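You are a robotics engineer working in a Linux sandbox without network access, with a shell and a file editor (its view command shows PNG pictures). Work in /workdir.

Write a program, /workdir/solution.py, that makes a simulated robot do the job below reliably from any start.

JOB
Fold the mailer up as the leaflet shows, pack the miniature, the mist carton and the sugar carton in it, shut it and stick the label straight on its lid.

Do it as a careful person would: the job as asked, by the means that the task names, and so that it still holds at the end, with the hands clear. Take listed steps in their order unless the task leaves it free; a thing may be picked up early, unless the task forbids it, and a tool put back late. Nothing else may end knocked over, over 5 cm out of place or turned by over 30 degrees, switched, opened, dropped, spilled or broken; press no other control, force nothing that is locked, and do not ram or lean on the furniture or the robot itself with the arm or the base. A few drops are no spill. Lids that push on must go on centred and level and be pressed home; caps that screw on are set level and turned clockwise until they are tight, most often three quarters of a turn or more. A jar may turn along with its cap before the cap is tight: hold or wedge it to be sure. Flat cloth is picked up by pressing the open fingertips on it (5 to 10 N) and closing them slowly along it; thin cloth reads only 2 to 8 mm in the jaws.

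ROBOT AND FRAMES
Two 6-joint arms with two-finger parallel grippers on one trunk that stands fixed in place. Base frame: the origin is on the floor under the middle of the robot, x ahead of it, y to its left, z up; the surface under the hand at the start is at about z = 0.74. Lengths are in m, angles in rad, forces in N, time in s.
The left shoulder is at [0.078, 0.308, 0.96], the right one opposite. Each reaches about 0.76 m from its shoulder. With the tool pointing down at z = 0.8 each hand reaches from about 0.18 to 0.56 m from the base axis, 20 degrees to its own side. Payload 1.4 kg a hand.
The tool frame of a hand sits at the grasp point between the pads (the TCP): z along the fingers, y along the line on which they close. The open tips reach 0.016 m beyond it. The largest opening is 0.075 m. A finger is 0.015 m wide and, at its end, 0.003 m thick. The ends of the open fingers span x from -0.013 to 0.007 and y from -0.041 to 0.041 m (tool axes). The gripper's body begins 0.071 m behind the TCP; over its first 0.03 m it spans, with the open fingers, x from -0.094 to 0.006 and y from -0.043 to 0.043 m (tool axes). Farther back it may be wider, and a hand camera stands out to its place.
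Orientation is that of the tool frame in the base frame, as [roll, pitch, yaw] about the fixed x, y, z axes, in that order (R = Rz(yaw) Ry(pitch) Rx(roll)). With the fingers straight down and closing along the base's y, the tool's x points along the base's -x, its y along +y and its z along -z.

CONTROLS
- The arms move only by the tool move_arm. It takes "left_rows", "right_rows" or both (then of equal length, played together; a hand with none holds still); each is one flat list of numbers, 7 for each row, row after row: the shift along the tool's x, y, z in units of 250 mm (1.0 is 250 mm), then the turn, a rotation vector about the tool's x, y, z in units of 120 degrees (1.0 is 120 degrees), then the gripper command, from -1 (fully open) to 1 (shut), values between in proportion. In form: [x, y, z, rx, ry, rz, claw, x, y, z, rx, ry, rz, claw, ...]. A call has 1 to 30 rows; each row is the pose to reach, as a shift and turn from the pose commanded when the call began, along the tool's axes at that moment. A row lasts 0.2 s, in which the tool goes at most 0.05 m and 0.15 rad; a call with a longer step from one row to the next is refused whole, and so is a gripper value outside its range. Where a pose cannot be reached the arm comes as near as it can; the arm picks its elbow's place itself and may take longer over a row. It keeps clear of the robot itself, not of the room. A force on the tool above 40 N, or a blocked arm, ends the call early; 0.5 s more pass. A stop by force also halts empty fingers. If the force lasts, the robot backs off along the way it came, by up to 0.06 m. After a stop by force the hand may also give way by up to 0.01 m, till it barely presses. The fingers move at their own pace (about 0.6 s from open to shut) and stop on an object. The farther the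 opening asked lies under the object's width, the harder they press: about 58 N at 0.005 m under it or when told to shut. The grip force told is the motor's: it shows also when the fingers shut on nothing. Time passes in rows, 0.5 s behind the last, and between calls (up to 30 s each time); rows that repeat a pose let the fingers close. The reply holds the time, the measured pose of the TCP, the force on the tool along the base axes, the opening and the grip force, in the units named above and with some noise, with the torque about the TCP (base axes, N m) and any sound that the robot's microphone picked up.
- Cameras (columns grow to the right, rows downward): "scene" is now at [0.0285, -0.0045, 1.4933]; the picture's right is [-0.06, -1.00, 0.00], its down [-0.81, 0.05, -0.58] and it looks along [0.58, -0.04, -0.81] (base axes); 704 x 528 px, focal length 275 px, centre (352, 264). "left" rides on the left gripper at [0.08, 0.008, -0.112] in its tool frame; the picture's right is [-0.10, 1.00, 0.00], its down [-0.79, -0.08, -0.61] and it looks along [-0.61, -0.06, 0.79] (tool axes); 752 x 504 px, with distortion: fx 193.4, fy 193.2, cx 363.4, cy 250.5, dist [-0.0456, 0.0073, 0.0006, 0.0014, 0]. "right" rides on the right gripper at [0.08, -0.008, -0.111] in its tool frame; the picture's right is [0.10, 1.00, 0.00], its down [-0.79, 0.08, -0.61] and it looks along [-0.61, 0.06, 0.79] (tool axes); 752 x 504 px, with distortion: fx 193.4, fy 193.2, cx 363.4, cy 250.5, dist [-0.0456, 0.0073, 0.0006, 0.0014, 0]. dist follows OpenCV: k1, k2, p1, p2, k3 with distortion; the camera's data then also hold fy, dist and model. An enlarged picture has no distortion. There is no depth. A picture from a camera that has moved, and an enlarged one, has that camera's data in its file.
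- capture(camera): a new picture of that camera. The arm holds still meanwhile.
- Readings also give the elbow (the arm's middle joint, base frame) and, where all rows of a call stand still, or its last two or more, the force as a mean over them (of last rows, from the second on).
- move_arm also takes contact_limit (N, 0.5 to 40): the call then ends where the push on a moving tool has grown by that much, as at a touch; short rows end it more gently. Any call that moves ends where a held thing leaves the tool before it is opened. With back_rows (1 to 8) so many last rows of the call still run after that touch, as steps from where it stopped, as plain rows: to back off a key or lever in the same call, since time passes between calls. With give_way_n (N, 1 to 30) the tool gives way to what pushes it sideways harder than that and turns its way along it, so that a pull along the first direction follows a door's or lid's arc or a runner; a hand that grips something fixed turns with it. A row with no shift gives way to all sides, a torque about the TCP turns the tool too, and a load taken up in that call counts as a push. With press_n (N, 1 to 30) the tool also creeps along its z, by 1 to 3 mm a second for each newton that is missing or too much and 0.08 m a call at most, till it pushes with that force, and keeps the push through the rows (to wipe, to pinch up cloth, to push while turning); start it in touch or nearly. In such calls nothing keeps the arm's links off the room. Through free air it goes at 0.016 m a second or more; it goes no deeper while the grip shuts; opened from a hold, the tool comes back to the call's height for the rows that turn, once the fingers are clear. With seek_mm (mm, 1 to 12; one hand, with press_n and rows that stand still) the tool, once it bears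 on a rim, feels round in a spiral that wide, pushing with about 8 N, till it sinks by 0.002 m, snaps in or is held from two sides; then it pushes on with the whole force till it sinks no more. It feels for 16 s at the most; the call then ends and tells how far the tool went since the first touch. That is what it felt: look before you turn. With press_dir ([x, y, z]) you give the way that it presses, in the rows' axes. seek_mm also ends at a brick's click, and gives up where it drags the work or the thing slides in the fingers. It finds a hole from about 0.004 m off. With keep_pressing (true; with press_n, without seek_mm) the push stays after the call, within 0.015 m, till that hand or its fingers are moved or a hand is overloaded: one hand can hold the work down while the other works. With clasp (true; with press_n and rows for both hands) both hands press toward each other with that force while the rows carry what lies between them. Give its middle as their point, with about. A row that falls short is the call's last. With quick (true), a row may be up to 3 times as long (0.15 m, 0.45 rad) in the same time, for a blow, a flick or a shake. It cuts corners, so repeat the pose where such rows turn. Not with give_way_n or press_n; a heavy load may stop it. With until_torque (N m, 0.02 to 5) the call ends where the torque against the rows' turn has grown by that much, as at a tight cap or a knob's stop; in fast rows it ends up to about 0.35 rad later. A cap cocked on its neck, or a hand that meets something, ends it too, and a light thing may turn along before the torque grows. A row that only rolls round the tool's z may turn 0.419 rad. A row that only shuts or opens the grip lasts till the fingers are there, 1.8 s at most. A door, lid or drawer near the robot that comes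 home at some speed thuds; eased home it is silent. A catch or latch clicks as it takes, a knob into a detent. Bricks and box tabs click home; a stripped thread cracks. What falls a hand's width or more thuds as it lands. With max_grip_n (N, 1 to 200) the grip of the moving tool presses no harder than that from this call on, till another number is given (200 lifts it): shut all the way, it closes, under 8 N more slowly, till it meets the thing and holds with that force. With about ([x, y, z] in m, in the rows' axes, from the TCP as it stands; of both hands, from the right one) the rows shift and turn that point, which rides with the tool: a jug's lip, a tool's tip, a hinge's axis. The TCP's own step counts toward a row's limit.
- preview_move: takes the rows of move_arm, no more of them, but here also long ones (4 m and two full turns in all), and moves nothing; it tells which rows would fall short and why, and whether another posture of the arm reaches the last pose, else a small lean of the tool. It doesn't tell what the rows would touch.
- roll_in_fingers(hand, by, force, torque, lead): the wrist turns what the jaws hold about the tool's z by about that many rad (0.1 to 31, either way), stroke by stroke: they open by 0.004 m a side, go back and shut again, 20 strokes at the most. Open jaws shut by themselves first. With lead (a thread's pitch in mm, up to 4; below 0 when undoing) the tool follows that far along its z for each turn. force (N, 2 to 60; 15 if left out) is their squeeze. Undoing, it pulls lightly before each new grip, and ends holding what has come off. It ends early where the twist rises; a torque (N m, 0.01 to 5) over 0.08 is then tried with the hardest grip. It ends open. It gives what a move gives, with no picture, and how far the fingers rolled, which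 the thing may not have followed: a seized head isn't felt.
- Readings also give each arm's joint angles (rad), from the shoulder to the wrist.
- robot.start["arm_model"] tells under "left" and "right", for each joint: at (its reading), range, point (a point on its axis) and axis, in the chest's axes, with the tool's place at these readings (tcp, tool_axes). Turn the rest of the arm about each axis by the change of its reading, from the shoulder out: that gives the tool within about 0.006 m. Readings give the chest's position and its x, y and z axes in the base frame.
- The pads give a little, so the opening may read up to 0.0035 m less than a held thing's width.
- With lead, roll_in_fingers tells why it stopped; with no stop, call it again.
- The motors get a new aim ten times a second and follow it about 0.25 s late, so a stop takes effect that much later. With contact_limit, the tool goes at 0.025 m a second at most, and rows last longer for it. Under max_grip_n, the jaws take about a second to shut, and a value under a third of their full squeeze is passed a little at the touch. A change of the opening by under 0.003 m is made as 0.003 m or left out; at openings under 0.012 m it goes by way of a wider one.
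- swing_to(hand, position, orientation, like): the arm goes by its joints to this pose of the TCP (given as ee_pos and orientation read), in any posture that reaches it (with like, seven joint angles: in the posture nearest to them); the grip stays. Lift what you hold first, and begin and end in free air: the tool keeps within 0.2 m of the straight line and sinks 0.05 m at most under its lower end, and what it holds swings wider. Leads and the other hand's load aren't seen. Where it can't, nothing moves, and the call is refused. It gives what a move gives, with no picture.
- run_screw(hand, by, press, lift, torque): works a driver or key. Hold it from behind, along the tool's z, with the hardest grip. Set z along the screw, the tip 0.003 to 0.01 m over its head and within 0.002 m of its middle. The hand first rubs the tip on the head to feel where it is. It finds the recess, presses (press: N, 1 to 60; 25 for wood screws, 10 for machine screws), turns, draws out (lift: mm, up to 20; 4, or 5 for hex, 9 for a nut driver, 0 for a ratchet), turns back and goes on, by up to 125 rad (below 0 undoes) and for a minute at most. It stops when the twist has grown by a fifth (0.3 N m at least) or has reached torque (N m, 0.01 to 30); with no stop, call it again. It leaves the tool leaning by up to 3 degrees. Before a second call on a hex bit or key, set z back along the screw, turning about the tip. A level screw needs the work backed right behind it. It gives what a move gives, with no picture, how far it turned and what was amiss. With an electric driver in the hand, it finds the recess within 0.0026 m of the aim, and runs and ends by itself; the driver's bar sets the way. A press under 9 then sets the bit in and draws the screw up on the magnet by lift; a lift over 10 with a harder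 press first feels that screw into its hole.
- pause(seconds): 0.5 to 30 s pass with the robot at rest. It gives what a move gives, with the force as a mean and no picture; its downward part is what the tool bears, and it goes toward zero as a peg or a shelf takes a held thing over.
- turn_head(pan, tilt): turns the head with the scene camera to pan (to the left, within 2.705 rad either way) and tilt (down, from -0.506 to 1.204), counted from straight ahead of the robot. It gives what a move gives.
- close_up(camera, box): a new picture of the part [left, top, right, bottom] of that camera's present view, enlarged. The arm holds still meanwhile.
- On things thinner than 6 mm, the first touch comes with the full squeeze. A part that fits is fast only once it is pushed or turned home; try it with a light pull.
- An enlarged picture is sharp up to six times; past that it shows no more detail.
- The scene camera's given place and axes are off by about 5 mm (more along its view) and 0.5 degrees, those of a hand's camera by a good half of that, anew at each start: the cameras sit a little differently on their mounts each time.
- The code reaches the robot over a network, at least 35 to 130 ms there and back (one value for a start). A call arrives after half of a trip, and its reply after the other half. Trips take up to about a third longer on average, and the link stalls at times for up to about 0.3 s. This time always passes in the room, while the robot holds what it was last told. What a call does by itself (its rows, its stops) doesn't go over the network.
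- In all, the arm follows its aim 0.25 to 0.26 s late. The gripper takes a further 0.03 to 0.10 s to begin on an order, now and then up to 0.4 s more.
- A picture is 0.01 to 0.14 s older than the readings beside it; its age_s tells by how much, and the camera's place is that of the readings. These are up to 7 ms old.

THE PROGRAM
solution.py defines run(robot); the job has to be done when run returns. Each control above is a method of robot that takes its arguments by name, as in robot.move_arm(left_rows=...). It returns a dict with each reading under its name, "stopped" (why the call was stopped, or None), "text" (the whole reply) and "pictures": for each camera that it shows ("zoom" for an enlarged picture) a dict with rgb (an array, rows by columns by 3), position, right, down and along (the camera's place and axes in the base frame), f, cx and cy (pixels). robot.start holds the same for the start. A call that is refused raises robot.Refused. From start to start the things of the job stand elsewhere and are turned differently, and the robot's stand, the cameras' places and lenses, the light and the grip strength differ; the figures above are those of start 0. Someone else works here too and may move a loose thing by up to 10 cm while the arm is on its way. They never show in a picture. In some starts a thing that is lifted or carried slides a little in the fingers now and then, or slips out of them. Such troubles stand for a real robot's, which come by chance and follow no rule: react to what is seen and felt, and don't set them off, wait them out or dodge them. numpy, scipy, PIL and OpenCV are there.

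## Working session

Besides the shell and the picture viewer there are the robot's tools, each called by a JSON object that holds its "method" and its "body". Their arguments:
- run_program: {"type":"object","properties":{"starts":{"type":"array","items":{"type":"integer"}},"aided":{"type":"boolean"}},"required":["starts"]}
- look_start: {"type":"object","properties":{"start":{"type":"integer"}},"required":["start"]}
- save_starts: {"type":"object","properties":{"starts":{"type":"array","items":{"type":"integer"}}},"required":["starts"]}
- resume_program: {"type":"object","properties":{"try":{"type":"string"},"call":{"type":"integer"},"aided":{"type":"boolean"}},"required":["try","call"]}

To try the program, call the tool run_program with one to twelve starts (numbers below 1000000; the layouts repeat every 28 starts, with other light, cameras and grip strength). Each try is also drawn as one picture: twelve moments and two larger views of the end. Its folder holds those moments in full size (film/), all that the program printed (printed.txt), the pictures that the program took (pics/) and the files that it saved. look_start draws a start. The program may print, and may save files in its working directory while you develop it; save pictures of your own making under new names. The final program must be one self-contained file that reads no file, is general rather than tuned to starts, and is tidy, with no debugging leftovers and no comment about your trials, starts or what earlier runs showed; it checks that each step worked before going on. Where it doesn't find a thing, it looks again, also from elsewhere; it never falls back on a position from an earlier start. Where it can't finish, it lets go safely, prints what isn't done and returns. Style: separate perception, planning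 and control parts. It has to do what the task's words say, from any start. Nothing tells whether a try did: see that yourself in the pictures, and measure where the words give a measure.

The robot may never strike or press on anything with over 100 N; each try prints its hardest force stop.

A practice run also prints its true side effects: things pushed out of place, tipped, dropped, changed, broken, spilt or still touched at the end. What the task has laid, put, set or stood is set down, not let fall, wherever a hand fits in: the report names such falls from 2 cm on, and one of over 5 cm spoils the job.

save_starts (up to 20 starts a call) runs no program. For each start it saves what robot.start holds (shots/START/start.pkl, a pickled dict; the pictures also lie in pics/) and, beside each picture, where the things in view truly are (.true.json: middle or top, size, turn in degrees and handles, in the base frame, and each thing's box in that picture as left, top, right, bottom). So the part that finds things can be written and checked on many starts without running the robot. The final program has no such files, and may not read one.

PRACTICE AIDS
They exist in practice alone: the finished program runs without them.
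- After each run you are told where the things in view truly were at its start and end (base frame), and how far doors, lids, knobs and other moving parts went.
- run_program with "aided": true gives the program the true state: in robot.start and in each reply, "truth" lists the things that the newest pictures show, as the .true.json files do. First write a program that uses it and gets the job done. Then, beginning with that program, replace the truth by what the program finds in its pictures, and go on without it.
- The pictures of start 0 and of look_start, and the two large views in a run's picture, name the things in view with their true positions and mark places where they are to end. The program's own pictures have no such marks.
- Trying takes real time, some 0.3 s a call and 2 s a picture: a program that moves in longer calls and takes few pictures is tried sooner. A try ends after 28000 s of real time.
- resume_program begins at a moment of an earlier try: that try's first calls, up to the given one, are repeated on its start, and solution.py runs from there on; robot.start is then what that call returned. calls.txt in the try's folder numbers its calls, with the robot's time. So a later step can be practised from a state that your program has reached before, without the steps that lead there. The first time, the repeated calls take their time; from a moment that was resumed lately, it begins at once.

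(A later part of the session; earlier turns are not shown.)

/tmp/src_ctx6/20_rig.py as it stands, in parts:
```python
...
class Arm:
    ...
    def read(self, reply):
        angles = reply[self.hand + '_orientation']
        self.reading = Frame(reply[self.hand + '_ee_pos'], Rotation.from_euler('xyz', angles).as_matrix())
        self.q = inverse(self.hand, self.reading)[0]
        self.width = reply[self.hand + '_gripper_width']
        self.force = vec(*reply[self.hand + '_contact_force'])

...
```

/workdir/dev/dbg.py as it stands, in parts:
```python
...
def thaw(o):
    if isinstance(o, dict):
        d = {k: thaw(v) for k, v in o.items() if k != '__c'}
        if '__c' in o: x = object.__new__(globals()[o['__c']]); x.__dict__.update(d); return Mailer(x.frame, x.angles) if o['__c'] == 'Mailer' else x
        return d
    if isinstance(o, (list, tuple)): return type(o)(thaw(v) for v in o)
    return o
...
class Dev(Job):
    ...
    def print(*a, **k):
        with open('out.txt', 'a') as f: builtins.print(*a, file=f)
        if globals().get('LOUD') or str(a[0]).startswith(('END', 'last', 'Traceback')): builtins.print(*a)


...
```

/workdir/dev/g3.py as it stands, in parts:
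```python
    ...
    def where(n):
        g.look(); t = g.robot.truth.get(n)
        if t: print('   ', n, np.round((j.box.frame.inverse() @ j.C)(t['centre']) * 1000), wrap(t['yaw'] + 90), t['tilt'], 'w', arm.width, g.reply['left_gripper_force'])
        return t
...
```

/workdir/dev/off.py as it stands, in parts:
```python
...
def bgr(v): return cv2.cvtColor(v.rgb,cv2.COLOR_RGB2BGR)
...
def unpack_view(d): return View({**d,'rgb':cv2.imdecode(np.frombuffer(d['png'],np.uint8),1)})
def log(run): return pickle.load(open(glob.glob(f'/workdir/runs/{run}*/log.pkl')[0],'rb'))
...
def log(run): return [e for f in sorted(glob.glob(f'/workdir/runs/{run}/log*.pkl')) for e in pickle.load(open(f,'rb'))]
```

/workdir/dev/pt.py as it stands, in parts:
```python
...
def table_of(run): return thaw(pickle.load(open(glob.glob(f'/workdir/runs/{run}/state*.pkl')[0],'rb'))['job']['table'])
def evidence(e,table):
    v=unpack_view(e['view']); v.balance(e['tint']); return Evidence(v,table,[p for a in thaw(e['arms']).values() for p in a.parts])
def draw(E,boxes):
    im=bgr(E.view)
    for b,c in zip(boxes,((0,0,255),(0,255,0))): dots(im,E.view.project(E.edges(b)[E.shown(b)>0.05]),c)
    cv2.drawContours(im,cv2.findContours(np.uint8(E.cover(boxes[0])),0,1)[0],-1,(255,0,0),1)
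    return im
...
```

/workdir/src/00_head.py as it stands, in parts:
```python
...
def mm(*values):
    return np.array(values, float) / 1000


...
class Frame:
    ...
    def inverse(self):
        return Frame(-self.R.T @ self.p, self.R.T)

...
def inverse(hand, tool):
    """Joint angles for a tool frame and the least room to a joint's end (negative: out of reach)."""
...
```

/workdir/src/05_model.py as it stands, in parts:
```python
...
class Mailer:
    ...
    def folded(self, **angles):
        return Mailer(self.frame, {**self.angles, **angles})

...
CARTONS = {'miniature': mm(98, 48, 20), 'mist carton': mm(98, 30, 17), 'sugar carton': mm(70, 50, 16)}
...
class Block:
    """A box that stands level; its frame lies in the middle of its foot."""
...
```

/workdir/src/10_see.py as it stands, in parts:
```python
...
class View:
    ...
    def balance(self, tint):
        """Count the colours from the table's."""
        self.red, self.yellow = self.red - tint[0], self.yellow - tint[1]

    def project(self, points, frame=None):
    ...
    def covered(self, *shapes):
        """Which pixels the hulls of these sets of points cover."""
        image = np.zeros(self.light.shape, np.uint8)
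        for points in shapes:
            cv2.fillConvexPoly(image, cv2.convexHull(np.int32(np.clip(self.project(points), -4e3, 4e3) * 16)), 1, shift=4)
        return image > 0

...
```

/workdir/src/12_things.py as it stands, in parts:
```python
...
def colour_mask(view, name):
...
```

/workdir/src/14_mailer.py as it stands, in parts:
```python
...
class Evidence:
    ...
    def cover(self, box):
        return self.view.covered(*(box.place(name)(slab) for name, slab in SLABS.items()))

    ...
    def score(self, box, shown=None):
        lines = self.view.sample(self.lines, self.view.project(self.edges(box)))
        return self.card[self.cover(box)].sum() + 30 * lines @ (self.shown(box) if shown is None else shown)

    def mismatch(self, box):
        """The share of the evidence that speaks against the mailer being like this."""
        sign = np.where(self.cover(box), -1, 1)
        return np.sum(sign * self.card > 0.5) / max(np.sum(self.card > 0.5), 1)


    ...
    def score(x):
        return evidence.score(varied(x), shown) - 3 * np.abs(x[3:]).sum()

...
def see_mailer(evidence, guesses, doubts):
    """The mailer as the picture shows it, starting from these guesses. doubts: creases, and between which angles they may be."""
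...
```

```bash
cd /workdir && cat dev/see.py; ls runs/072_start1 runs/072_start4 | head -40 | tr '\n' ' '; cat > /tmp/a.py <<'E'
__name__='x'
exec(open('/workdir/dev/pt.py').read())
ims=[]
for run in ['074_start0','074_start3','074_start7','074_start9','074_start11','074_start12']:
    L=[e for e in log(run) if e['step']==13 and e['tag']=='observe']
    e=L[-1]; E=evidence(e,table_of(run)); b=thaw(e['true'] or e['prior'])
    print(run,e['n'],e['true'] is not None,{k:round(b.angles[k]) for k in ('lid','flap','wingL','wingR','back','front','outerL','topL','innerL','outerR','topR','innerR','back earL','front earL')})
    c=E.view.project(b.frame(mm(0,0,60))).astype(int); im=bgr(E.view)
    im=cv2.copyMakeBorder(im,200,200,200,200,0)[c[1]+200-130:c[1]+200+130,c[0]+200-180:c[0]+200+180]
    ims.append(im)
cv2.imwrite('/workdir/pics/m.png',np.vstack([np.hstack(ims[:3]),np.hstack(ims[3:])]))
E
python3 /tmp/a.py
```

```text
# usage: see.py run n1 n2 ... [crop=x0,y0,x1,y1] [scale=s]  -> pics/m.png of logged shots
exec(open('/workdir/dev/off.py').read())
opt=dict(a.split('=') for a in sys.argv[1:] if '=' in a); args=[a for a in sys.argv[1:] if '=' not in a]
ims=[]
for a in args:
    if '_' in a: Lg=log(a); continue
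    e=min(Lg,key=lambda e:abs(e['n']-int(a))); im=bgr(unpack_view(e['view']))
    if 'crop' in opt: x0,y0,x1,y1=map(int,opt['crop'].split(',')); im=im[y0:y1,x0:x1]
    s=float(opt.get('scale',1)); im=cv2.resize(im,None,fx=s,fy=s,interpolation=cv2.INTER_AREA if s<1 else cv2.INTER_CUBIC)
    cv2.putText(im,f"{e['n']} {e['tag']}",(4,14),0,0.5,(0,0,255),1,cv2.LINE_AA); ims.append(im)
c=int(opt.get('cols',2)); ims=[cv2.resize(i,ims[0].shape[1::-1]) for i in ims]
while len(ims)%c and len(ims)>c: ims.append(0*ims[0])
os.makedirs('/workdir/pics',exist_ok=True); cv2.imwrite('/workdir/pics/m.png',np.vstack([np.hstack(ims[i:i+c]) for i in range(0,len(ims),c)])); print(ims[0].shape)
runs/072_start1: calls.txt film.png out.txt printed.txt solution.py state1007.pkl state242.pkl state342.pkl state368.pkl state464.pkl state490.pkl state644.pkl state65.pkl state721.pkl state759.pkl state797.pkl state831.pkl state888.pkl state920.pkl state954.pkl  runs/072_start4: calls.txt film.png out.txt printed.txt solution.py state196.pkl state296.pkl state322.pkl state420.pkl state446.pkl state620.pkl state694.pkl state70.pkl state732.pkl state768.pkl state804.pkl state836.pkl 074_start0 1076 True {'lid': 21, 'flap': 66, 'wingL': 100, 'wingR': 100, 'back': 91, 'front': 90, 'outerL': 90, 'topL': 95, 'innerL': 85, 'outerR': 90, 'topR': 82, 'innerR': 98, 'back earL': 89, 'front earL': 89}
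074_start3 1001 True {'lid': 92, 'flap': 88, 'wingL': 101, 'wingR': 102, 'back': 91, 'front': 89, 'outerL': 90, 'topL': 83, 'innerL': 96, 'outerR': 90, 'topR': 82, 'innerR': 98, 'back earL': 90, 'front earL': 90}
074_start7 1088 True {'lid': 17, 'flap': 66, 'wingL': 101, 'wingR': 101, 'back': 91, 'front': 90, 'outerL': 90, 'topL': 95, 'innerL': 85, 'outerR': 90, 'topR': 82, 'innerR': 97, 'back earL': 89, 'front earL': 89}
074_start9 1000 True {'lid': 18, 'flap': 65, 'wingL': 101, 'wingR': 81, 'back': 91, 'front': 90, 'outerL': 90, 'topL': 95, 'innerL': 85, 'outerR': 90, 'topR': 82, 'innerR': 97, 'back earL': 90, 'front earL': 90}
074_start11 1083 True {'lid': 92, 'flap': 88, 'wingL': 100, 'wingR': 100, 'back': 90, 'front': 89, 'outerL': 90, 'topL': 83, 'innerL': 97, 'outerR': 90, 'topR': 82, 'innerR': 97, 'back earL': 90, 'front earL': 90}
074_start12 1018 True {'lid': 92, 'flap': 88, 'wingL': 102, 'wingR': 101, 'back': 91, 'front': 89, 'outerL': 90, 'topL': 95, 'innerL': 85, 'outerR': 90, 'topR': 83, 'innerR': 96, 'back earL': 89, 'front earL': 89}
```

View /workdir/pics/m.png

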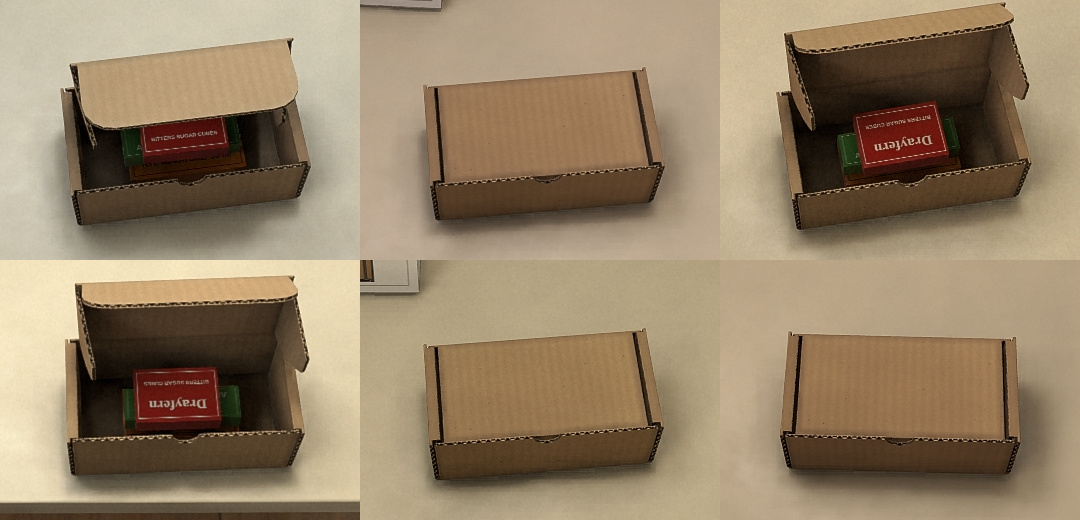

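```bash
cd /workdir && cat > /tmp/a.py <<'E'
__name__='x'
exec(open('/workdir/dev/pt.py').read())
ims=[]
for run in ['074_start0','074_start3','074_start7','074_start9','074_start11','074_start12']:
    for e in [e for e in log(run) if e['step']==12 and e['tag']=='observe'][-2:]:
        E=evidence(e,table_of(run)); true=thaw(e['true']); prior=thaw(e['prior']).folded(flap=55,lid=-18)
        out=[]
        for doubts in ({},{'flap':(-45,130)},{'flap':(0,100)}):
            b=see_mailer(E,[prior],doubts); d=true.frame.inverse()@b.frame
            out.append(f"{d.p[0]*1000:.1f},{d.p[1]*1000:.1f} L{b.angles['lid']:.0f} F{b.angles['flap']:.0f} m{E.mismatch(b):.3f} s{E.card[E.cover(b)].sum():.0f}+{E.score(b)-E.card[E.cover(b)].sum():.0f}")
            if abs(d.p[1])>0.003: ims.append(draw(E,[b])[100:400,150:550])
        print(run[4:],e['n'],round(true.angles['lid']),round(true.angles['flap']),'|',' | '.join(out))
if ims: cv2.imwrite('/workdir/pics/m.png',np.hstack(ims[:3]))
E
python3 /tmp/a.py
```

```text
start0 956 -26 56 | -0.0,-0.5 L-22 F57 m0.042 s30796+3363 | -0.0,-0.5 L-22 F57 m0.042 s30796+3363 | -0.0,-0.5 L-22 F57 m0.042 s30796+3363
start0 967 -21 56 | 1.0,0.0 L-18 F54 m0.030 s39838+3942 | 1.0,0.0 L-18 F54 m0.030 s39838+3942 | 1.0,0.0 L-18 F54 m0.030 s39838+3942
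start3 915 -24 56 | -1.0,4.0 L-18 F51 m0.040 s30494+2617 | -1.0,4.0 L-18 F51 m0.040 s30494+2617 | -1.0,4.0 L-18 F51 m0.040 s30494+2617
start3 928 -21 56 | 0.0,2.5 L-18 F54 m0.035 s38371+4143 | 0.0,2.5 L-18 F54 m0.035 s38371+4143 | 0.0,2.5 L-18 F54 m0.035 s38371+4143
start7 946 -23 54 | 0.0,4.5 L-18 F54 m0.062 s30323+2787 | 0.0,4.5 L-18 F54 m0.062 s30323+2787 | 0.0,4.5 L-18 F54 m0.062 s30323+2787
start7 957 -20 54 | 0.0,0.0 L-18 F54 m0.030 s40526+4010 | 0.0,0.0 L-18 F54 m0.030 s40526+4010 | 0.0,0.0 L-18 F54 m0.030 s40526+4010
start9 874 -24 56 | 0.0,7.0 L-18 F54 m0.055 s29406+1994 | 0.0,7.0 L-18 F54 m0.055 s29406+1994 | 0.0,7.0 L-18 F54 m0.055 s29406+1994
start9 887 -21 55 | 0.0,1.5 L-18 F53 m0.030 s39898+3475 | 0.0,1.5 L-18 F53 m0.030 s39898+3475 | 0.0,1.5 L-18 F53 m0.030 s39898+3475
start11 981 -24 55 | -0.5,0.5 L-22 F57 m0.036 s28032+3057 | -0.5,0.5 L-22 F57 m0.036 s28032+3057 | -0.5,0.5 L-22 F57 m0.036 s28032+3057
start11 992 -20 55 | 0.0,1.0 L-18 F55 m0.033 s38334+3957 | 0.0,1.0 L-18 F55 m0.033 s38327+4027 | 0.0,1.0 L-18 F55 m0.033 s38327+4027
start12 924 -22 55 | -1.5,1.5 L-19 F55 m0.041 s29328+3045 | -1.5,1.5 L-19 F55 m0.041 s29328+3045 | -1.5,1.5 L-19 F55 m0.041 s29328+3045
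start12 937 -18 55 | -0.5,2.0 L-18 F56 m0.034 s39090+4232 | -0.5,2.0 L-18 F56 m0.034 s39090+4232 | -0.5,2.0 L-18 F56 m0.034 s39090+4232
```

```bash
cd /workdir && cat > /tmp/a.py <<'E'
__name__='x'
exec(open('/workdir/dev/pt.py').read())
ims=[]
for run,n in [('074_start9',874),('074_start9',887),('074_start7',946)]:
    e=[e for e in log(run) if e['n']==n][0]
    E=evidence(e,table_of(run)); true=thaw(e['true'])
    print(E.mismatch(true),E.card[E.cover(true)].sum(),E.score(true))
    im=draw(E,[true]); bad=np.where(E.cover(true),-1,1)*E.card>0.5; im2=cv2.cvtColor(np.uint8(E.card*100+128),cv2.COLOR_GRAY2BGR); im2[bad]=(0,0,255)
    ims.append(np.vstack([im[110:400,170:540],im2[110:400,170:540]]))
cv2.imwrite('/workdir/pics/m.png',np.hstack(ims[:3]))
E
python3 /tmp/a.py
```

```text
0.09671726085421814 28127.379 29670.251618834947
0.04943067323800044 39106.51 41899.77133991759
0.10990606847114077 28784.176 30757.199175300317
```

View /workdir/pics/m.png

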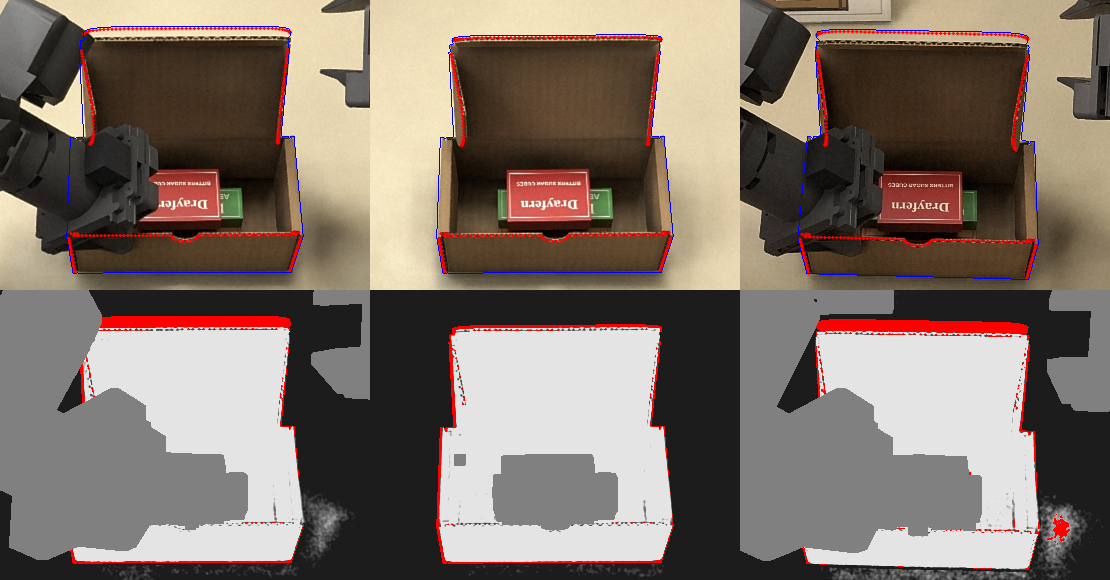

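```bash
cd /workdir && cat src/42_cartons.py src/12_things.py
```

```text
# ----------------------------------------------------------------------------------------------
# Control: the cartons and the label
# ----------------------------------------------------------------------------------------------

CARTON_GRIP = 6.   # N
CARRY_HEIGHT = 45.


def drag_carton(job, name):
    """Draw a carton with the fingertips to where the hand can take it."""
    carton, hand = job.cartons[name], job.hands[0].within(Frame())
    drag = choose_drag(job.obstacles('left', without=name), carton)
    if drag is None:
        raise Trouble(f'the {name} lies out of reach')
    touch, shift = drag
    hand.reach(touch.shifted(0.025 * UP))
    hand.go(touch, touch.pushing(-3 * UP), speed=0.04)
    hand.go(touch.shifted(shift).pushing(unit(shift) - 3 * UP), speed=0.03)
    hand.lift_off()


def take_carton(job, name):
    """Pick a carton up with the left hand; gives the hand's lean."""
    hand = job.hands[0]
    for _ in range(6):
        hand.park()
        carton = job.locate(name)
        grasp = choose_grasp(job.obstacles('left', without=name), carton)
        if grasp is None:
            drag_carton(job, name)
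            continue
        frame, lean = grasp
        size, room, width = carton.size, jaw_room(carton.size), 1000 * carton.size[1]
        hand.within(frame).reach(round_carton(size, lean, room, 35))
        seen = job.locate_from_hand(name)
        job.note(f'take {name} lean {lean} ' + ('unseen' if seen is None else str(np.round(frame.inverse()(seen.frame.p) * 1000))))
        if seen is None or np.linalg.norm(seen.frame.p - frame.p) > 0.02:
            continue
        taker = hand.within(Frame(seen.frame.p, rz(frame.yaw + wrap(seen.frame.yaw - frame.yaw, 180))))
        taker.go(round_carton(size, lean, room, 18), speed=0.08)
        taker.settle()
        taker.go(round_carton(size, lean, room), speed=0.06)
        taker.go(round_carton(size, lean, width + 4), *[round_carton(size, lean, width - 16)] * 3, speed=0.06, max_grip_n=CARTON_GRIP)
        if abs(1000 * hand.arm.width - width + 1) < 5:
            taker.go(round_carton(size, lean, width - 16, CARRY_HEIGHT - 10), speed=0.08)
        if abs(1000 * hand.arm.width - width + 1) < 5:
            job.held = Block(round_carton(size, lean, 0).frame.inverse(), size)
            del job.cartons[name]
            return lean
        taker.go(taker.aim.opened(room), round_carton(size, lean, room, 35), speed=0.08)
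    raise Trouble(f'the {name} cannot be picked up')


def set_down(hand, size, lean, base, room):
    """Lower the held carton onto what lies under it, and let go."""
    width = 1000 * size[1]
    hand.settle()
    hand.go(round_carton(size, lean, width - 16, base + 3), speed=0.05)
    hand.go(round_carton(size, lean, room, base + 3), speed=0.05)
    hand.go(round_carton(size, lean, room, base + 4), max_grip_n=200)


def put_aside(job, name, busy):
    lean, hand = take_carton(job, name), job.hands[0]
    size = job.held.size
    carton = Block(flat(*hand.arm.aim.tips[:2], (hand.arm.aim.frame @ job.held.frame).yaw), size)
    others = [other.points for other in job.cartons.values()]
    spot = free_spot(job.obstacles('left', carrying=False), carton, lean, np.vstack([busy, *others]))
    hand = hand.within(spot or carton.frame)
    hand.reach(round_carton(size, lean, 1000 * size[1] - 16, CARRY_HEIGHT - 10))
    set_down(hand, size, lean, 0, jaw_room(size))
    job.held, job.cartons[name] = None, Block(hand.frame, size)
    hand.go(round_carton(size, lean, jaw_room(size), 35))
    hand.park()
    job.note(f'aside {name} {hand.frame.p.round(3)} {hand.frame.yaw:.0f}')
    if spot is None:
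        raise Trouble(f'there is no room for the {name}')


def lay_in(hand, size, lean, base):
    """Carry the held carton over the left wall and lay it in the middle, at that height (mm)."""
    width = 1000 * size[1]
    over = round_carton(size, lean, width - 16, 82)
    hand.reach(round_carton(size, lean, width - 16, CARRY_HEIGHT).shifted(mm(185, -12, 0)))
    hand.go(over.shifted(mm(170, -12, 0)), over.shifted(mm(60, -6, 0)), over.shifted(mm(0, 2, 0)), speed=0.15)
    hand.job.note('over', hand)
    set_down(hand, size, lean, base, width + 6)
    hand.job.note('open', hand)
    out = round_carton(size, lean, width + 6, 85)
    hand.go(out, speed=0.08)
    hand.go(out.shifted(mm(60, -10, 0)), out.shifted(mm(150, -30, 20)), speed=0.15)


def pack(job, name):
    hand = job.hands[0]
    lean = take_carton(job, name)
    lay_in(hand, job.held.size, lean, 3 + sum(1000 * CARTONS[other][2] for other in job.packed))
    job.held = None
    job.packed.append(name)


LABEL_OUT = 54.5   # how far the held label stands out from the fingertips, mm


def label_stroke(tilt, skew):
    """In the label's frame: down before its free end, under it, up, shut and off the feeder."""
    return [at_label(y, z, tilt, width, skew) for y, z, width in (
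        (-40, 20, 30), (-37, -8.4, 30), (-26, -8.4, 30), (-24.5, 0, 20), (-20.3, 7, 8), (-20.3, 7, 0), (-20.3, 7, 0), (-20.3, 40, 0), (-25, 70, 0))]


def take_label(job):
    hand, stroke = job.hands[1], label_stroke(job.tilt, job.skew)
    hand = hand.within(job.label)
    hand.reach(stroke[0].shifted(0.025 * UP))
    hand.go(*stroke[:2], speed=0.1)
    hand.settle()
    hand.go(*stroke[2:-1], speed=0.03, max_grip_n=200)
    hand.go(stroke[-1], speed=0.05)
    job.held = Block(Frame(vec(0, 0, TIP)), mm(66, 4, LABEL_OUT))


def lay_label(hand, helper):
    """Touch the lid with the label's far end, lay it down from there, hold it with the other hand and press it all over."""
    def laying(angle, width=0., back=0.):
        return at_label(34 - LABEL_OUT * cos(angle) - back, 69.5 + LABEL_OUT * sin(angle), 62, width, hand.job.skew)

    hand.hover(laying(28).shifted(0.03 * UP))
    hand.go(laying(28).shifted(0.012 * UP), speed=0.05)
    hand.settle()
    hand.go(*map(laying, (28, 20, 12, 7)), speed=0.03)
    hand.job.held = None
    helper.reach(on_shut_lid(60, 22, 40))
    helper.go(on_shut_lid(0, 22, 15))
    helper.go(on_shut_lid(0, 22), on_shut_lid(0, 22, 0, 4), speed=0.04)
    hand.go(laying(7, 10), laying(6, 10, 25), speed=0.03)
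    hand.go(laying(6, 10, 25).shifted(mm(60, 0, 50)))
    hand.park()
    helper.go(on_shut_lid(0, 22, 8), speed=0.05)
    helper.go(*(on_shut_lid(x, y, *touch) for y, x in product((22, 0, -22), (0, 15, -15)) for touch in ((8, 0), (0, 0), (0, 4), (8, 0))), speed=0.06)
    helper.lift_off()


def table_tint(view):
    """The colour that most of the table has in this picture."""
    pixels = view.project(lattice((0.3, -0.5, TABLE), (0.7, 0.5, TABLE), 0.008))
    column, row = pixels[view.shows(pixels)].astype(int).T
    red, yellow, light = (image[row, column] for image in (view.red, view.yellow, view.light))
    usable = (light > 70) & ~view.glaring[row, column] & (yellow > 0.05)
    colours = np.c_[red, yellow][usable][::4]
    near = np.abs(colours[:, None] - colours).max(2) < 0.025
    crowded = near.sum(1) > 0.3 * near.sum(1).max()
    least_brown = colours.sum(1) < colours[crowded].sum(1).min() + 0.11
    return np.median(colours[crowded & least_brown], 0)


def colour_mask(view, name):
    if name == 'label':
        white = view.light * ((view.yellow < -0.06) & (view.red < 0.03))
        return white > np.maximum(95, 0.75 * cv2.dilate(white, np.ones((121, 121))))
    if name == 'mist carton':
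        return (view.red < -0.15) & (view.yellow > -0.08) & (view.light > 35)
    reddish = (view.red - np.minimum(view.yellow, 0.22) > 0.09) & (view.red > 0.12) & (view.light > 25)
    blue = np.exp(-0.16 - view.yellow)
    hue = (1 - blue) / np.maximum(np.exp(0.07 + view.red) - blue, 1e-3)
    return reddish & ((hue < 0.2) == (name == 'sugar carton'))


def fit_block(view, outline, size, base):
    """The block of that size, standing at that height, whose outline in the picture is most like this one."""
    outline = np.float32(outline)
    area = cv2.contourArea(outline)

    def mismatch(x):
        hull = cv2.convexHull(np.float32(view.project(Block(Frame([*x[:2] / 1000, base], rz(x[2])), size).corners)))
        common = cv2.intersectConvexConvex(hull, outline)[0]
        return 1 - common / (area + cv2.contourArea(hull) - common)

    middle, sides, turn = cv2.minAreaRect(np.float32(1000 * view.cast(outline, base + size[2] / 2)[:, :2]))
    start = vec(*middle, turn + 90 * (sides[0] < sides[1]) - 90 * (size[0] < size[1]))
    fit = minimize(mismatch, start, method='Nelder-Mead',
                   options={'initial_simplex': start + np.r_[np.zeros((1, 3)), 4 * np.eye(3)], 'xatol': 0.1, 'fatol': 1e-3})
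    return 1 - fit.fun, Block(Frame([*fit.x[:2] / 1000, base], rz(fit.x[2])), size)


def find_block(view, name, sizes, base, allowed):
    """The best match for a thing, resting in one of these ways, among the patches of its colour; or None."""
    mask = colour_mask(view, name).astype(np.uint8)
    mask = cv2.morphologyEx(cv2.morphologyEx(mask, cv2.MORPH_OPEN, np.ones((3, 3))), cv2.MORPH_CLOSE, np.ones((5, 5)))
    best = (0.72, None)
    for contour in cv2.findContours(mask, cv2.RETR_EXTERNAL, cv2.CHAIN_APPROX_SIMPLE)[0]:
        outline = cv2.convexHull(contour)[:, 0]
        ground = view.cast(outline, base)
        if 0.4 < cv2.contourArea(np.float32(ground[:, :2])) / (sizes[0][0] * sizes[0][1]) < 4 and allowed(ground.mean(0)):
            for k, size in enumerate(sizes):
                match, block = fit_block(view, outline, size, base)
                best = max(best, (match - 0.05 * (k > 0), block), key=lambda pair: pair[0])
    return best[1]


def find_carton(view, name, allowed):
    length, width, height = CARTONS[name]
    return find_block(view, name, [(length, width, height), (length, height, width), (width, height, length)], TABLE, allowed)


def find_label(view):
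    """The label's frame on its feeder, y toward the end that lies on it; or None."""
    def light(points):
        return np.median(view.sample(view.light, view.project(points)))

    def on_dark(middle):
        return min(light(middle + mm(45 * cos(a), 45 * sin(a), 0)[None]) for a in range(0, 360, 45)) < 0.55 * light(middle[None])

    block = find_block(view, 'label', [LABEL], TABLE + FEEDER[2], on_dark)
    if block is None:
        return None
    top = lattice(mm(-45, 45, 0), mm(45, 100, 0), 0.01)
    frame = min((block.frame, block.frame @ Frame(R=rz(180))), key=lambda f: light(f(top)))
    return frame if light(frame(top)) < 0.6 * light(frame.p[None]) else None


def find_table(view, blank, feeder):
    """How far the bare table reaches round the blank."""
    bare = (view.light > 60) & (view.yellow < 0.06) & (view.red < 0.04)
    bare &= np.where(view.glaring, view.yellow > -0.1, (view.yellow > -0.06) & (view.red > -0.04))
    on_it = view.covered(feeder.corners, *(Mailer(blank).outline(name) for name in PANELS))
    bare |= cv2.dilate(on_it.astype(np.uint8), np.ones((9, 9))) > 0
    xs = np.arange(0.1, 1.0, 0.005)
    bare, seen = view.rectified(bare.astype(np.uint8), Frame([0, 0, TABLE]), xs, Table.ACROSS)
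    patches = cv2.connectedComponents(cv2.morphologyEx(bare & seen, cv2.MORPH_OPEN, np.ones((3, 3))))[1]
    top = binary_fill_holes(patches == patches[np.searchsorted(Table.ACROSS, blank.p[1]), np.searchsorted(xs, blank.p[0])])
    columns = top[:, xs < 0.5].sum(1) > 15
    front = np.median(xs[top[columns].argmax(1)])
    behind = xs > 0.45
    far = grey_closing(xs[behind][np.argmin(np.c_[top[:, behind][:, :-1], np.zeros(len(top))], 1)], 25)
    return Table(front, Table.ACROSS[columns].max(), far, feeder)
```

```bash
cd /workdir && cat src/20_poses.py
```

```text
# ----------------------------------------------------------------------------------------------
# Planning: poses. All are written for the right hand in the mailer's frame (mm, degrees); the
# left hand takes their mirror image.
# ----------------------------------------------------------------------------------------------

class Aim:
    """A tool frame to be reached, the jaws' opening there and the force to put on what it touches."""

    def __init__(self, frame, width, push=(0, 0, 0)):
        self.frame, self.width, self.push = frame, width, np.array(push, float)

    @property
    def tips(self):
        return self.frame(vec(0, 0, TIP))

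    def toward(self, other, s):
        a, b = self.frame, other.frame
        frame = Frame(a.p + s * (b.p - a.p), a.R @ rotv(s * logv(a.R.T @ b.R)))
        return Aim(frame, self.width + s * (other.width - self.width), self.push + s * (other.push - self.push))

    def carried(self, frame):
        return Aim(frame @ self.frame, self.width, frame.R @ self.push)

    def pushing(self, push):
        return Aim(self.frame, self.width, push)

    def shifted(self, shift):
        return Aim(Frame(self.frame.p + shift, self.frame.R), self.width, self.push)

    def tilted(self, degrees):
        """Turned about the x axis through the fingertips."""
        return self.carried(Frame(self.tips, rx(degrees)) @ Frame(-self.tips)).pushing(self.push)

    @property
    def eased(self):
        return Aim(self.frame, self.width)

    def backed(self, distance):
        """Drawn back along the fingers (mm)."""
        return self.shifted(-distance / 1000 * self.frame.R[:, 2])

    def opened(self, width):
        return Aim(self.frame, width / 1000, self.push)

    def of(self, hand):
        """The same for either hand: the left one takes the mirror image."""
        if hand == 'right':
            return self
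        flip = vec(-1, 1, 1)
        return Aim(Frame(flip * self.frame.p, flip[:, None] * self.frame.R * vec(1, -1, 1)), self.width, flip * self.push)


def steps(first, last, step):
    """Values from behind first up to last, about step apart."""
    return np.linspace(first, last, int(np.ceil(abs(last - first) / step)) + 1)[1:]


def pose(at, lean=(0, 0), camera=90, width=0., push=(0, 0, 0), finger=None):
    """Fingertips at a place, pointing down with a lean (inward, backward).

    camera: where the hand's camera stands, from outward (0) over the front (90) to inward (180).
    finger: if given, the place is that of the fingertip which lies this way."""
    z = unit([-np.tan(np.radians(lean[0])), np.tan(np.radians(lean[1])), -1])
    y = unit(np.cross(z, [cos(camera), -sin(camera), 0]))
    R = np.array([np.cross(y, z), y, z]).T
    aside = 0 if finger is None else np.sign(y @ finger) * (width / 2 + 1.5) / 1000
    return Aim(Frame(mm(*at) - R @ vec(0, aside, TIP), R), width / 1000, push)


def on(panel, point, **angles):
    """Where a point of the flat blank gets to when creases are folded."""
    return Mailer(Frame(), angles).place(panel)(mm(*point)) * 1000


def turning(panel, first, last):
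    """What carries a thing along with a wall from one angle to another."""
    return Mailer(Frame(), {panel: last}).place(panel) @ Mailer(Frame(), {panel: first}).place(panel).inverse()


class Sweep:
    """One open finger that takes a flat panel by its edge and swings it over its crease."""

    def __init__(self, name, crease, way, length, torque, lean, camera, width):
        self.name, self.crease, self.way, self.length, self.torque = name, vec(*crease, 1.5), way, length, torque
        self.lean, self.camera, self.width = lean, camera, width
        self.tilt = abs(vec(*lean, 0) @ way)

    def depth(self, angle):
        """How far the fingertip can overlap the edge at that angle without touching the table."""
        return min(12., (self.length * sin(angle) - 2.2 - 6 * sin(sum(self.lean) - self.tilt)) / cos(self.tilt))

    def at(self, angle, overlap, squeeze=0., press=1., clear=0., up=0.):
        """The fingertip overlaps the edge, squeezes toward the crease (N) and pushes press times what the crease takes."""
        along, across = self.way * cos(angle) + UP * sin(angle), UP * cos(angle) - self.way * sin(angle)
        if angle + self.tilt < 90:
            shaft, face = self.way * sin(self.tilt) + UP * cos(self.tilt), self.way * cos(self.tilt) - UP * sin(self.tilt)
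            lever, place = self.length, self.length * along - 1.5 * across - overlap * shaft + 1.5 * face
        else:
            lever, place = self.length - overlap, (self.length - overlap) * along - 3 * across
        push = press * self.torque / lever * across - squeeze * along
        return pose(self.crease + place + clear * self.way + up * UP, self.lean, self.camera, self.width, push, self.way)


FRONT_EAR_EDGE = Sweep('front ear', (90, -76), OUT, 42, 50, (8, 0), 90, 40)
BACK_EAR_EDGE = Sweep('back ear', (90, 76), OUT, 42, 50, (8, 0), 90, 40)
BACK_EAR = Sweep('back ear', (90, 76), OUT, 42, 50, (28, 0), 90, 30)
FRONT_WALL = Sweep('front', (45, -46.5), -BACK, 66.5, 170, (25, 30), 0, 30)


def under_front_ear(x=120, z=0.5, width=30):
    return pose((x, -80, z), (55, 0), 90, width, finger=-UP)


def on_front_ear(angle, width=0, up=0, wall=90):
    return pose(on('front earR', (115, -88.5, 1.5), front=wall, **{'front earR': angle}) + up * UP, (0, 0), min(180 - angle, 160), width)


def on_front_wall(z=42, width=0, down=0, y=-46.5):
    return pose((55, y, z), (25, 0), 0, width, -down * UP)


def on_box_front(width=0, up=0, down=0):
    return pose((45 + 0.3 * up, -46.5, 46 + up), (42, 0), 0, width, -down * UP)


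def on_back_ear(wall, lean, width=0, up=0, down=0):
    grip = on('back earR', (121, 88.5, 1.5), back=wall, **{'back earR': 90})
    return pose(grip + 13 * vec(0, sin(lean), -cos(lean)) + up * UP, (0, lean), 90, width, -down * UP)


def against_lid(angle, clear=0):
    return pose(on('flap', (10, 245, 6 + clear), back=90, lid=angle), (45, 15 - angle / 3), 20, push=(clear == 0) * vec(0, cos(angle), sin(angle)))


def under_side(x, z):
    return pose((x, 5, z), (50, 0))


def behind_side(angle):
    """The inner fingertip behind the side's flat strip, which stands at that angle."""
    lean = np.interp(angle, (30, 90), (50, 30)), np.interp(angle, (0, 90), (0, 15))
    return pose(on('outerR', (205, -5, -2), outerR=angle), lean, 90, np.interp(angle, (45, 90), (0, 58)), vec(-sin(angle), 0, cos(angle)), -OUT)


def over_side(angle):
    """The inner fingertip on the inner wall, rolled over by that angle, the other behind the outer wall."""
    spot = np.interp(angle, (60, 150), (212, 218)), np.interp(angle, (60, 150), (-5, 6)), -1.5
    lean = np.interp(angle, (0, 90, 150), (30, 20, 0)), np.interp(angle, (0, 25), (15, 20))
    width = np.interp(angle, (90, 120, 150), (60, 56, 39))
    push = np.interp(angle, (60, 120), (1.2, 2)) * vec(-cos(angle), 0, -sin(angle))
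    return pose(on('innerR', spot, outerR=90, topR=angle / 2, innerR=angle / 2), lean, 90, width, push, -OUT)


def inside_side(z, out, down=0.):
    """One fingertip low on the rolled inner wall, the other clear of the outer one."""
    return pose((83, 6, z), (-6, 20), 90, 32, out * OUT - down * UP, -OUT)


def astride_side(width, z=14, push=(0, 0, 0), y=-5):
    return pose((90, y, z), (0, 20), 90, width, push)


def behind_wing(angle, lid, clear=0., press=1.):
    """The front fingertip on the wing's outer face; from 100 degrees on, the rear one closes in behind the lid."""
    place = on('wingR', (124, 163, -2 - clear), back=90, lid=lid, wingR=angle)
    width = min(70, 42 * sin(angle) + 2 + np.interp(angle, (100, 140, 170), (20, 3, -1.5))) if angle > 90 else 70
    push = press * (angle < 125) * 1.3 * vec(-sin(angle), -cos(angle), 0)
    return pose(place, (58, 0), 0, width, push, -BACK).tilted(-8)


def on_flap(angle, lid, width=0., clear=0., skew=0.):
    """The jaws round the flap's corner."""
    place = on('flap', (50 + 0.77 * clear, 230 + 0.64 * clear, 1.5), back=90, lid=lid, flap=angle)
    return pose(place, (50, 0), 0, width).tilted(lid + angle + skew)


def on_side_top(up=0, down=0):
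    return pose((89, -24, 74 + up), (63, 0), 0, 30, -down * UP)


def over_flap(lid, flap, clear=0., width=72):
    """The front fingertip on the flap's outer face, with the push that the two creases take."""
    place = on('flap', (10, 248, -1.5 - clear), back=90, lid=lid, flap=flap)
    normal = np.interp(flap, (50, 100, 115), (0.5, 3.3, 5.5))
    along = (np.interp(lid, (-20, 20), (0, 150)) - normal * (45 + 90 * cos(flap))) / (90 * sin(flap))
    push = normal * -vec(0, cos(lid + flap), sin(lid + flap)) + along * vec(0, -sin(lid + flap), cos(lid + flap))
    return pose(place, (12, 25), 0, width, push * (clear == 0), -BACK)


def on_lid(lid, lean, width, force, back=0.):
    """The rear fingertip on the lid."""
    place = on('lid', (10, 155, -1), back=90, lid=lid)
    return pose(place, (12, lean), 0, width, back * BACK - force * UP, BACK)


def fingertip(place, lean=(0, 0), camera=90):
    """The shut fingertips on flat card."""
    return pose((*place, 3), lean, camera)


def round_carton(size, lean, width, up=0.):
    """The jaws across a carton, in its frame."""
    return pose((0, 0, max(1000 * size[2] - 10, 6) + up), (lean, 0), 0, width)


def at_label(y, z, tilt, width, skew):
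    """The lower fingertip of the right hand, which comes from the label's free end."""
    return pose(vec(0, y, z) + width / 2 * vec(0, cos(tilt), sin(tilt)), (skew, 0), 180, width).tilted(tilt)


def on_shut_lid(x, y, up=0., down=0.):
    return pose((x, y, 70 + up), (35, -15), 0, 0, -down * UP)


def touches(box):
    """Ways in which a hand can press on the mailer to drag it: on flat card or on the shut lid."""
    if box.shut:
        spots, cameras, leans = [(72, 0, 70)], (-40, 0, 40), (25, 40)
    else:
        spots = [(x, y, 3) for x, y in ((-200, 0), (-130, 0), (0, 0), (130, 0), (200, 0), (0, 170), (0, 235), (-110, 165), (110, 165))]
        cameras, leans = range(0, 360, 45), (0, 25)
    return [pose(spot, (lean * cos(camera), lean * sin(camera)), camera) for spot, camera, lean in product(spots, cameras, leans)]
```

```bash
cd /workdir && cat > /tmp/a.py <<'E'
__name__='x'
exec(open('/workdir/dev/pt.py').read())
ims=[]
for run in ['074_start0','074_start3','074_start7','074_start9','074_start11','074_start12']:
    L=log(run); out=''
    for st in (6,7,8,9):
        e=[e for e in L if e['step']==st and e['tag']=='observe'][-1]
        v=unpack_view(e['view']); v.balance(e['tint']); b=thaw(e['true'])
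        inside=v.covered(Block(b.frame, mm(170, 88, 68)).corners)
        out+=' | '+' '.join(f"{cv2.morphologyEx(np.uint8(colour_mask(v,n)),cv2.MORPH_OPEN,np.ones((5,5)))[inside].mean():.3f}" for n in CARTONS)
    print(run,out)
    for e in [e for e in L if e['step']==14]:
        print(e['n'],e['tag'],[ (k,t.get('centre'),t.get('yaw')) for k,t in e['T'].items() if 'label' in k and 'feeder' not in k], e['T'].get('mailer',{}).get('yaw'))
E
python3 /tmp/a.py
```

```text
074_start0  | 0.000 0.000 0.000 | 0.217 0.000 0.000 | 0.038 0.118 0.000 | 0.010 0.033 0.184
074_start3  | 0.000 0.000 0.000 | 0.220 0.000 0.000 | 0.041 0.132 0.000 | 0.069 0.058 0.184
1016 observe [('label', [0.415, -0.035, 0.852], -85.0)] -85.0
1035 park [('label', [0.413, -0.035, 0.808], -85.0)] -85.0
1048 park [('label', [0.41, -0.037, 0.808], -86.0)] -86.0
1051 observe [('label', [0.41, -0.037, 0.808], -86.0)] -86.0
074_start7  | 0.000 0.000 0.000 | 0.218 0.000 0.000 | 0.046 0.132 0.000 | 0.016 0.034 0.178
074_start9  | 0.000 0.000 0.000 | 0.217 0.000 0.000 | 0.034 0.126 0.000 | 0.012 0.032 0.167
074_start11  | 0.000 0.000 0.000 | 0.204 0.000 0.000 | 0.036 0.134 0.000 | 0.009 0.033 0.169
1100 observe [('label', [0.418, -0.03, 0.852], -85.0)] -85.0
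1117 park [('label', [0.414, -0.032, 0.808], -85.0)] -85.0
1130 park [('label', [0.413, -0.031, 0.808], -85.0)] -85.0
1133 observe [('label', [0.413, -0.031, 0.808], -85.0)] -85.0
074_start12  | 0.000 0.000 0.000 | 0.221 0.000 0.000 | 0.040 0.139 0.000 | 0.013 0.033 0.184
1023 observe [('label', [0.321, -0.432, 0.815], -67.0)] -92.0
1026 observe [('label', [0.321, -0.432, 0.815], -67.0)] -92.0
1037 park [('label', [0.321, -0.432, 0.815], -67.0)] -90.0
1042 park [('label', [0.321, -0.432, 0.815], -67.0)] -90.0
1045 observe [('label', [0.321, -0.432, 0.815], -67.0)] -90.0
1062 observe [('label', [0.431, -0.034, 0.853], -90.0)] -90.0
1079 park [('label', [0.428, -0.034, 0.809], -90.0)] -90.0
1094 park [('label', [0.417, -0.062, 0.808], -87.0)] -88.0
1097 observe [('label', [0.417, -0.062, 0.808], -87.0)] -88.0
```

```bash
cd /workdir && python3 dev/see.py 074_start3 1016 1051 074_start12 1062 1097 crop=130,80,600,450
```

```text
(370, 470, 3)
```

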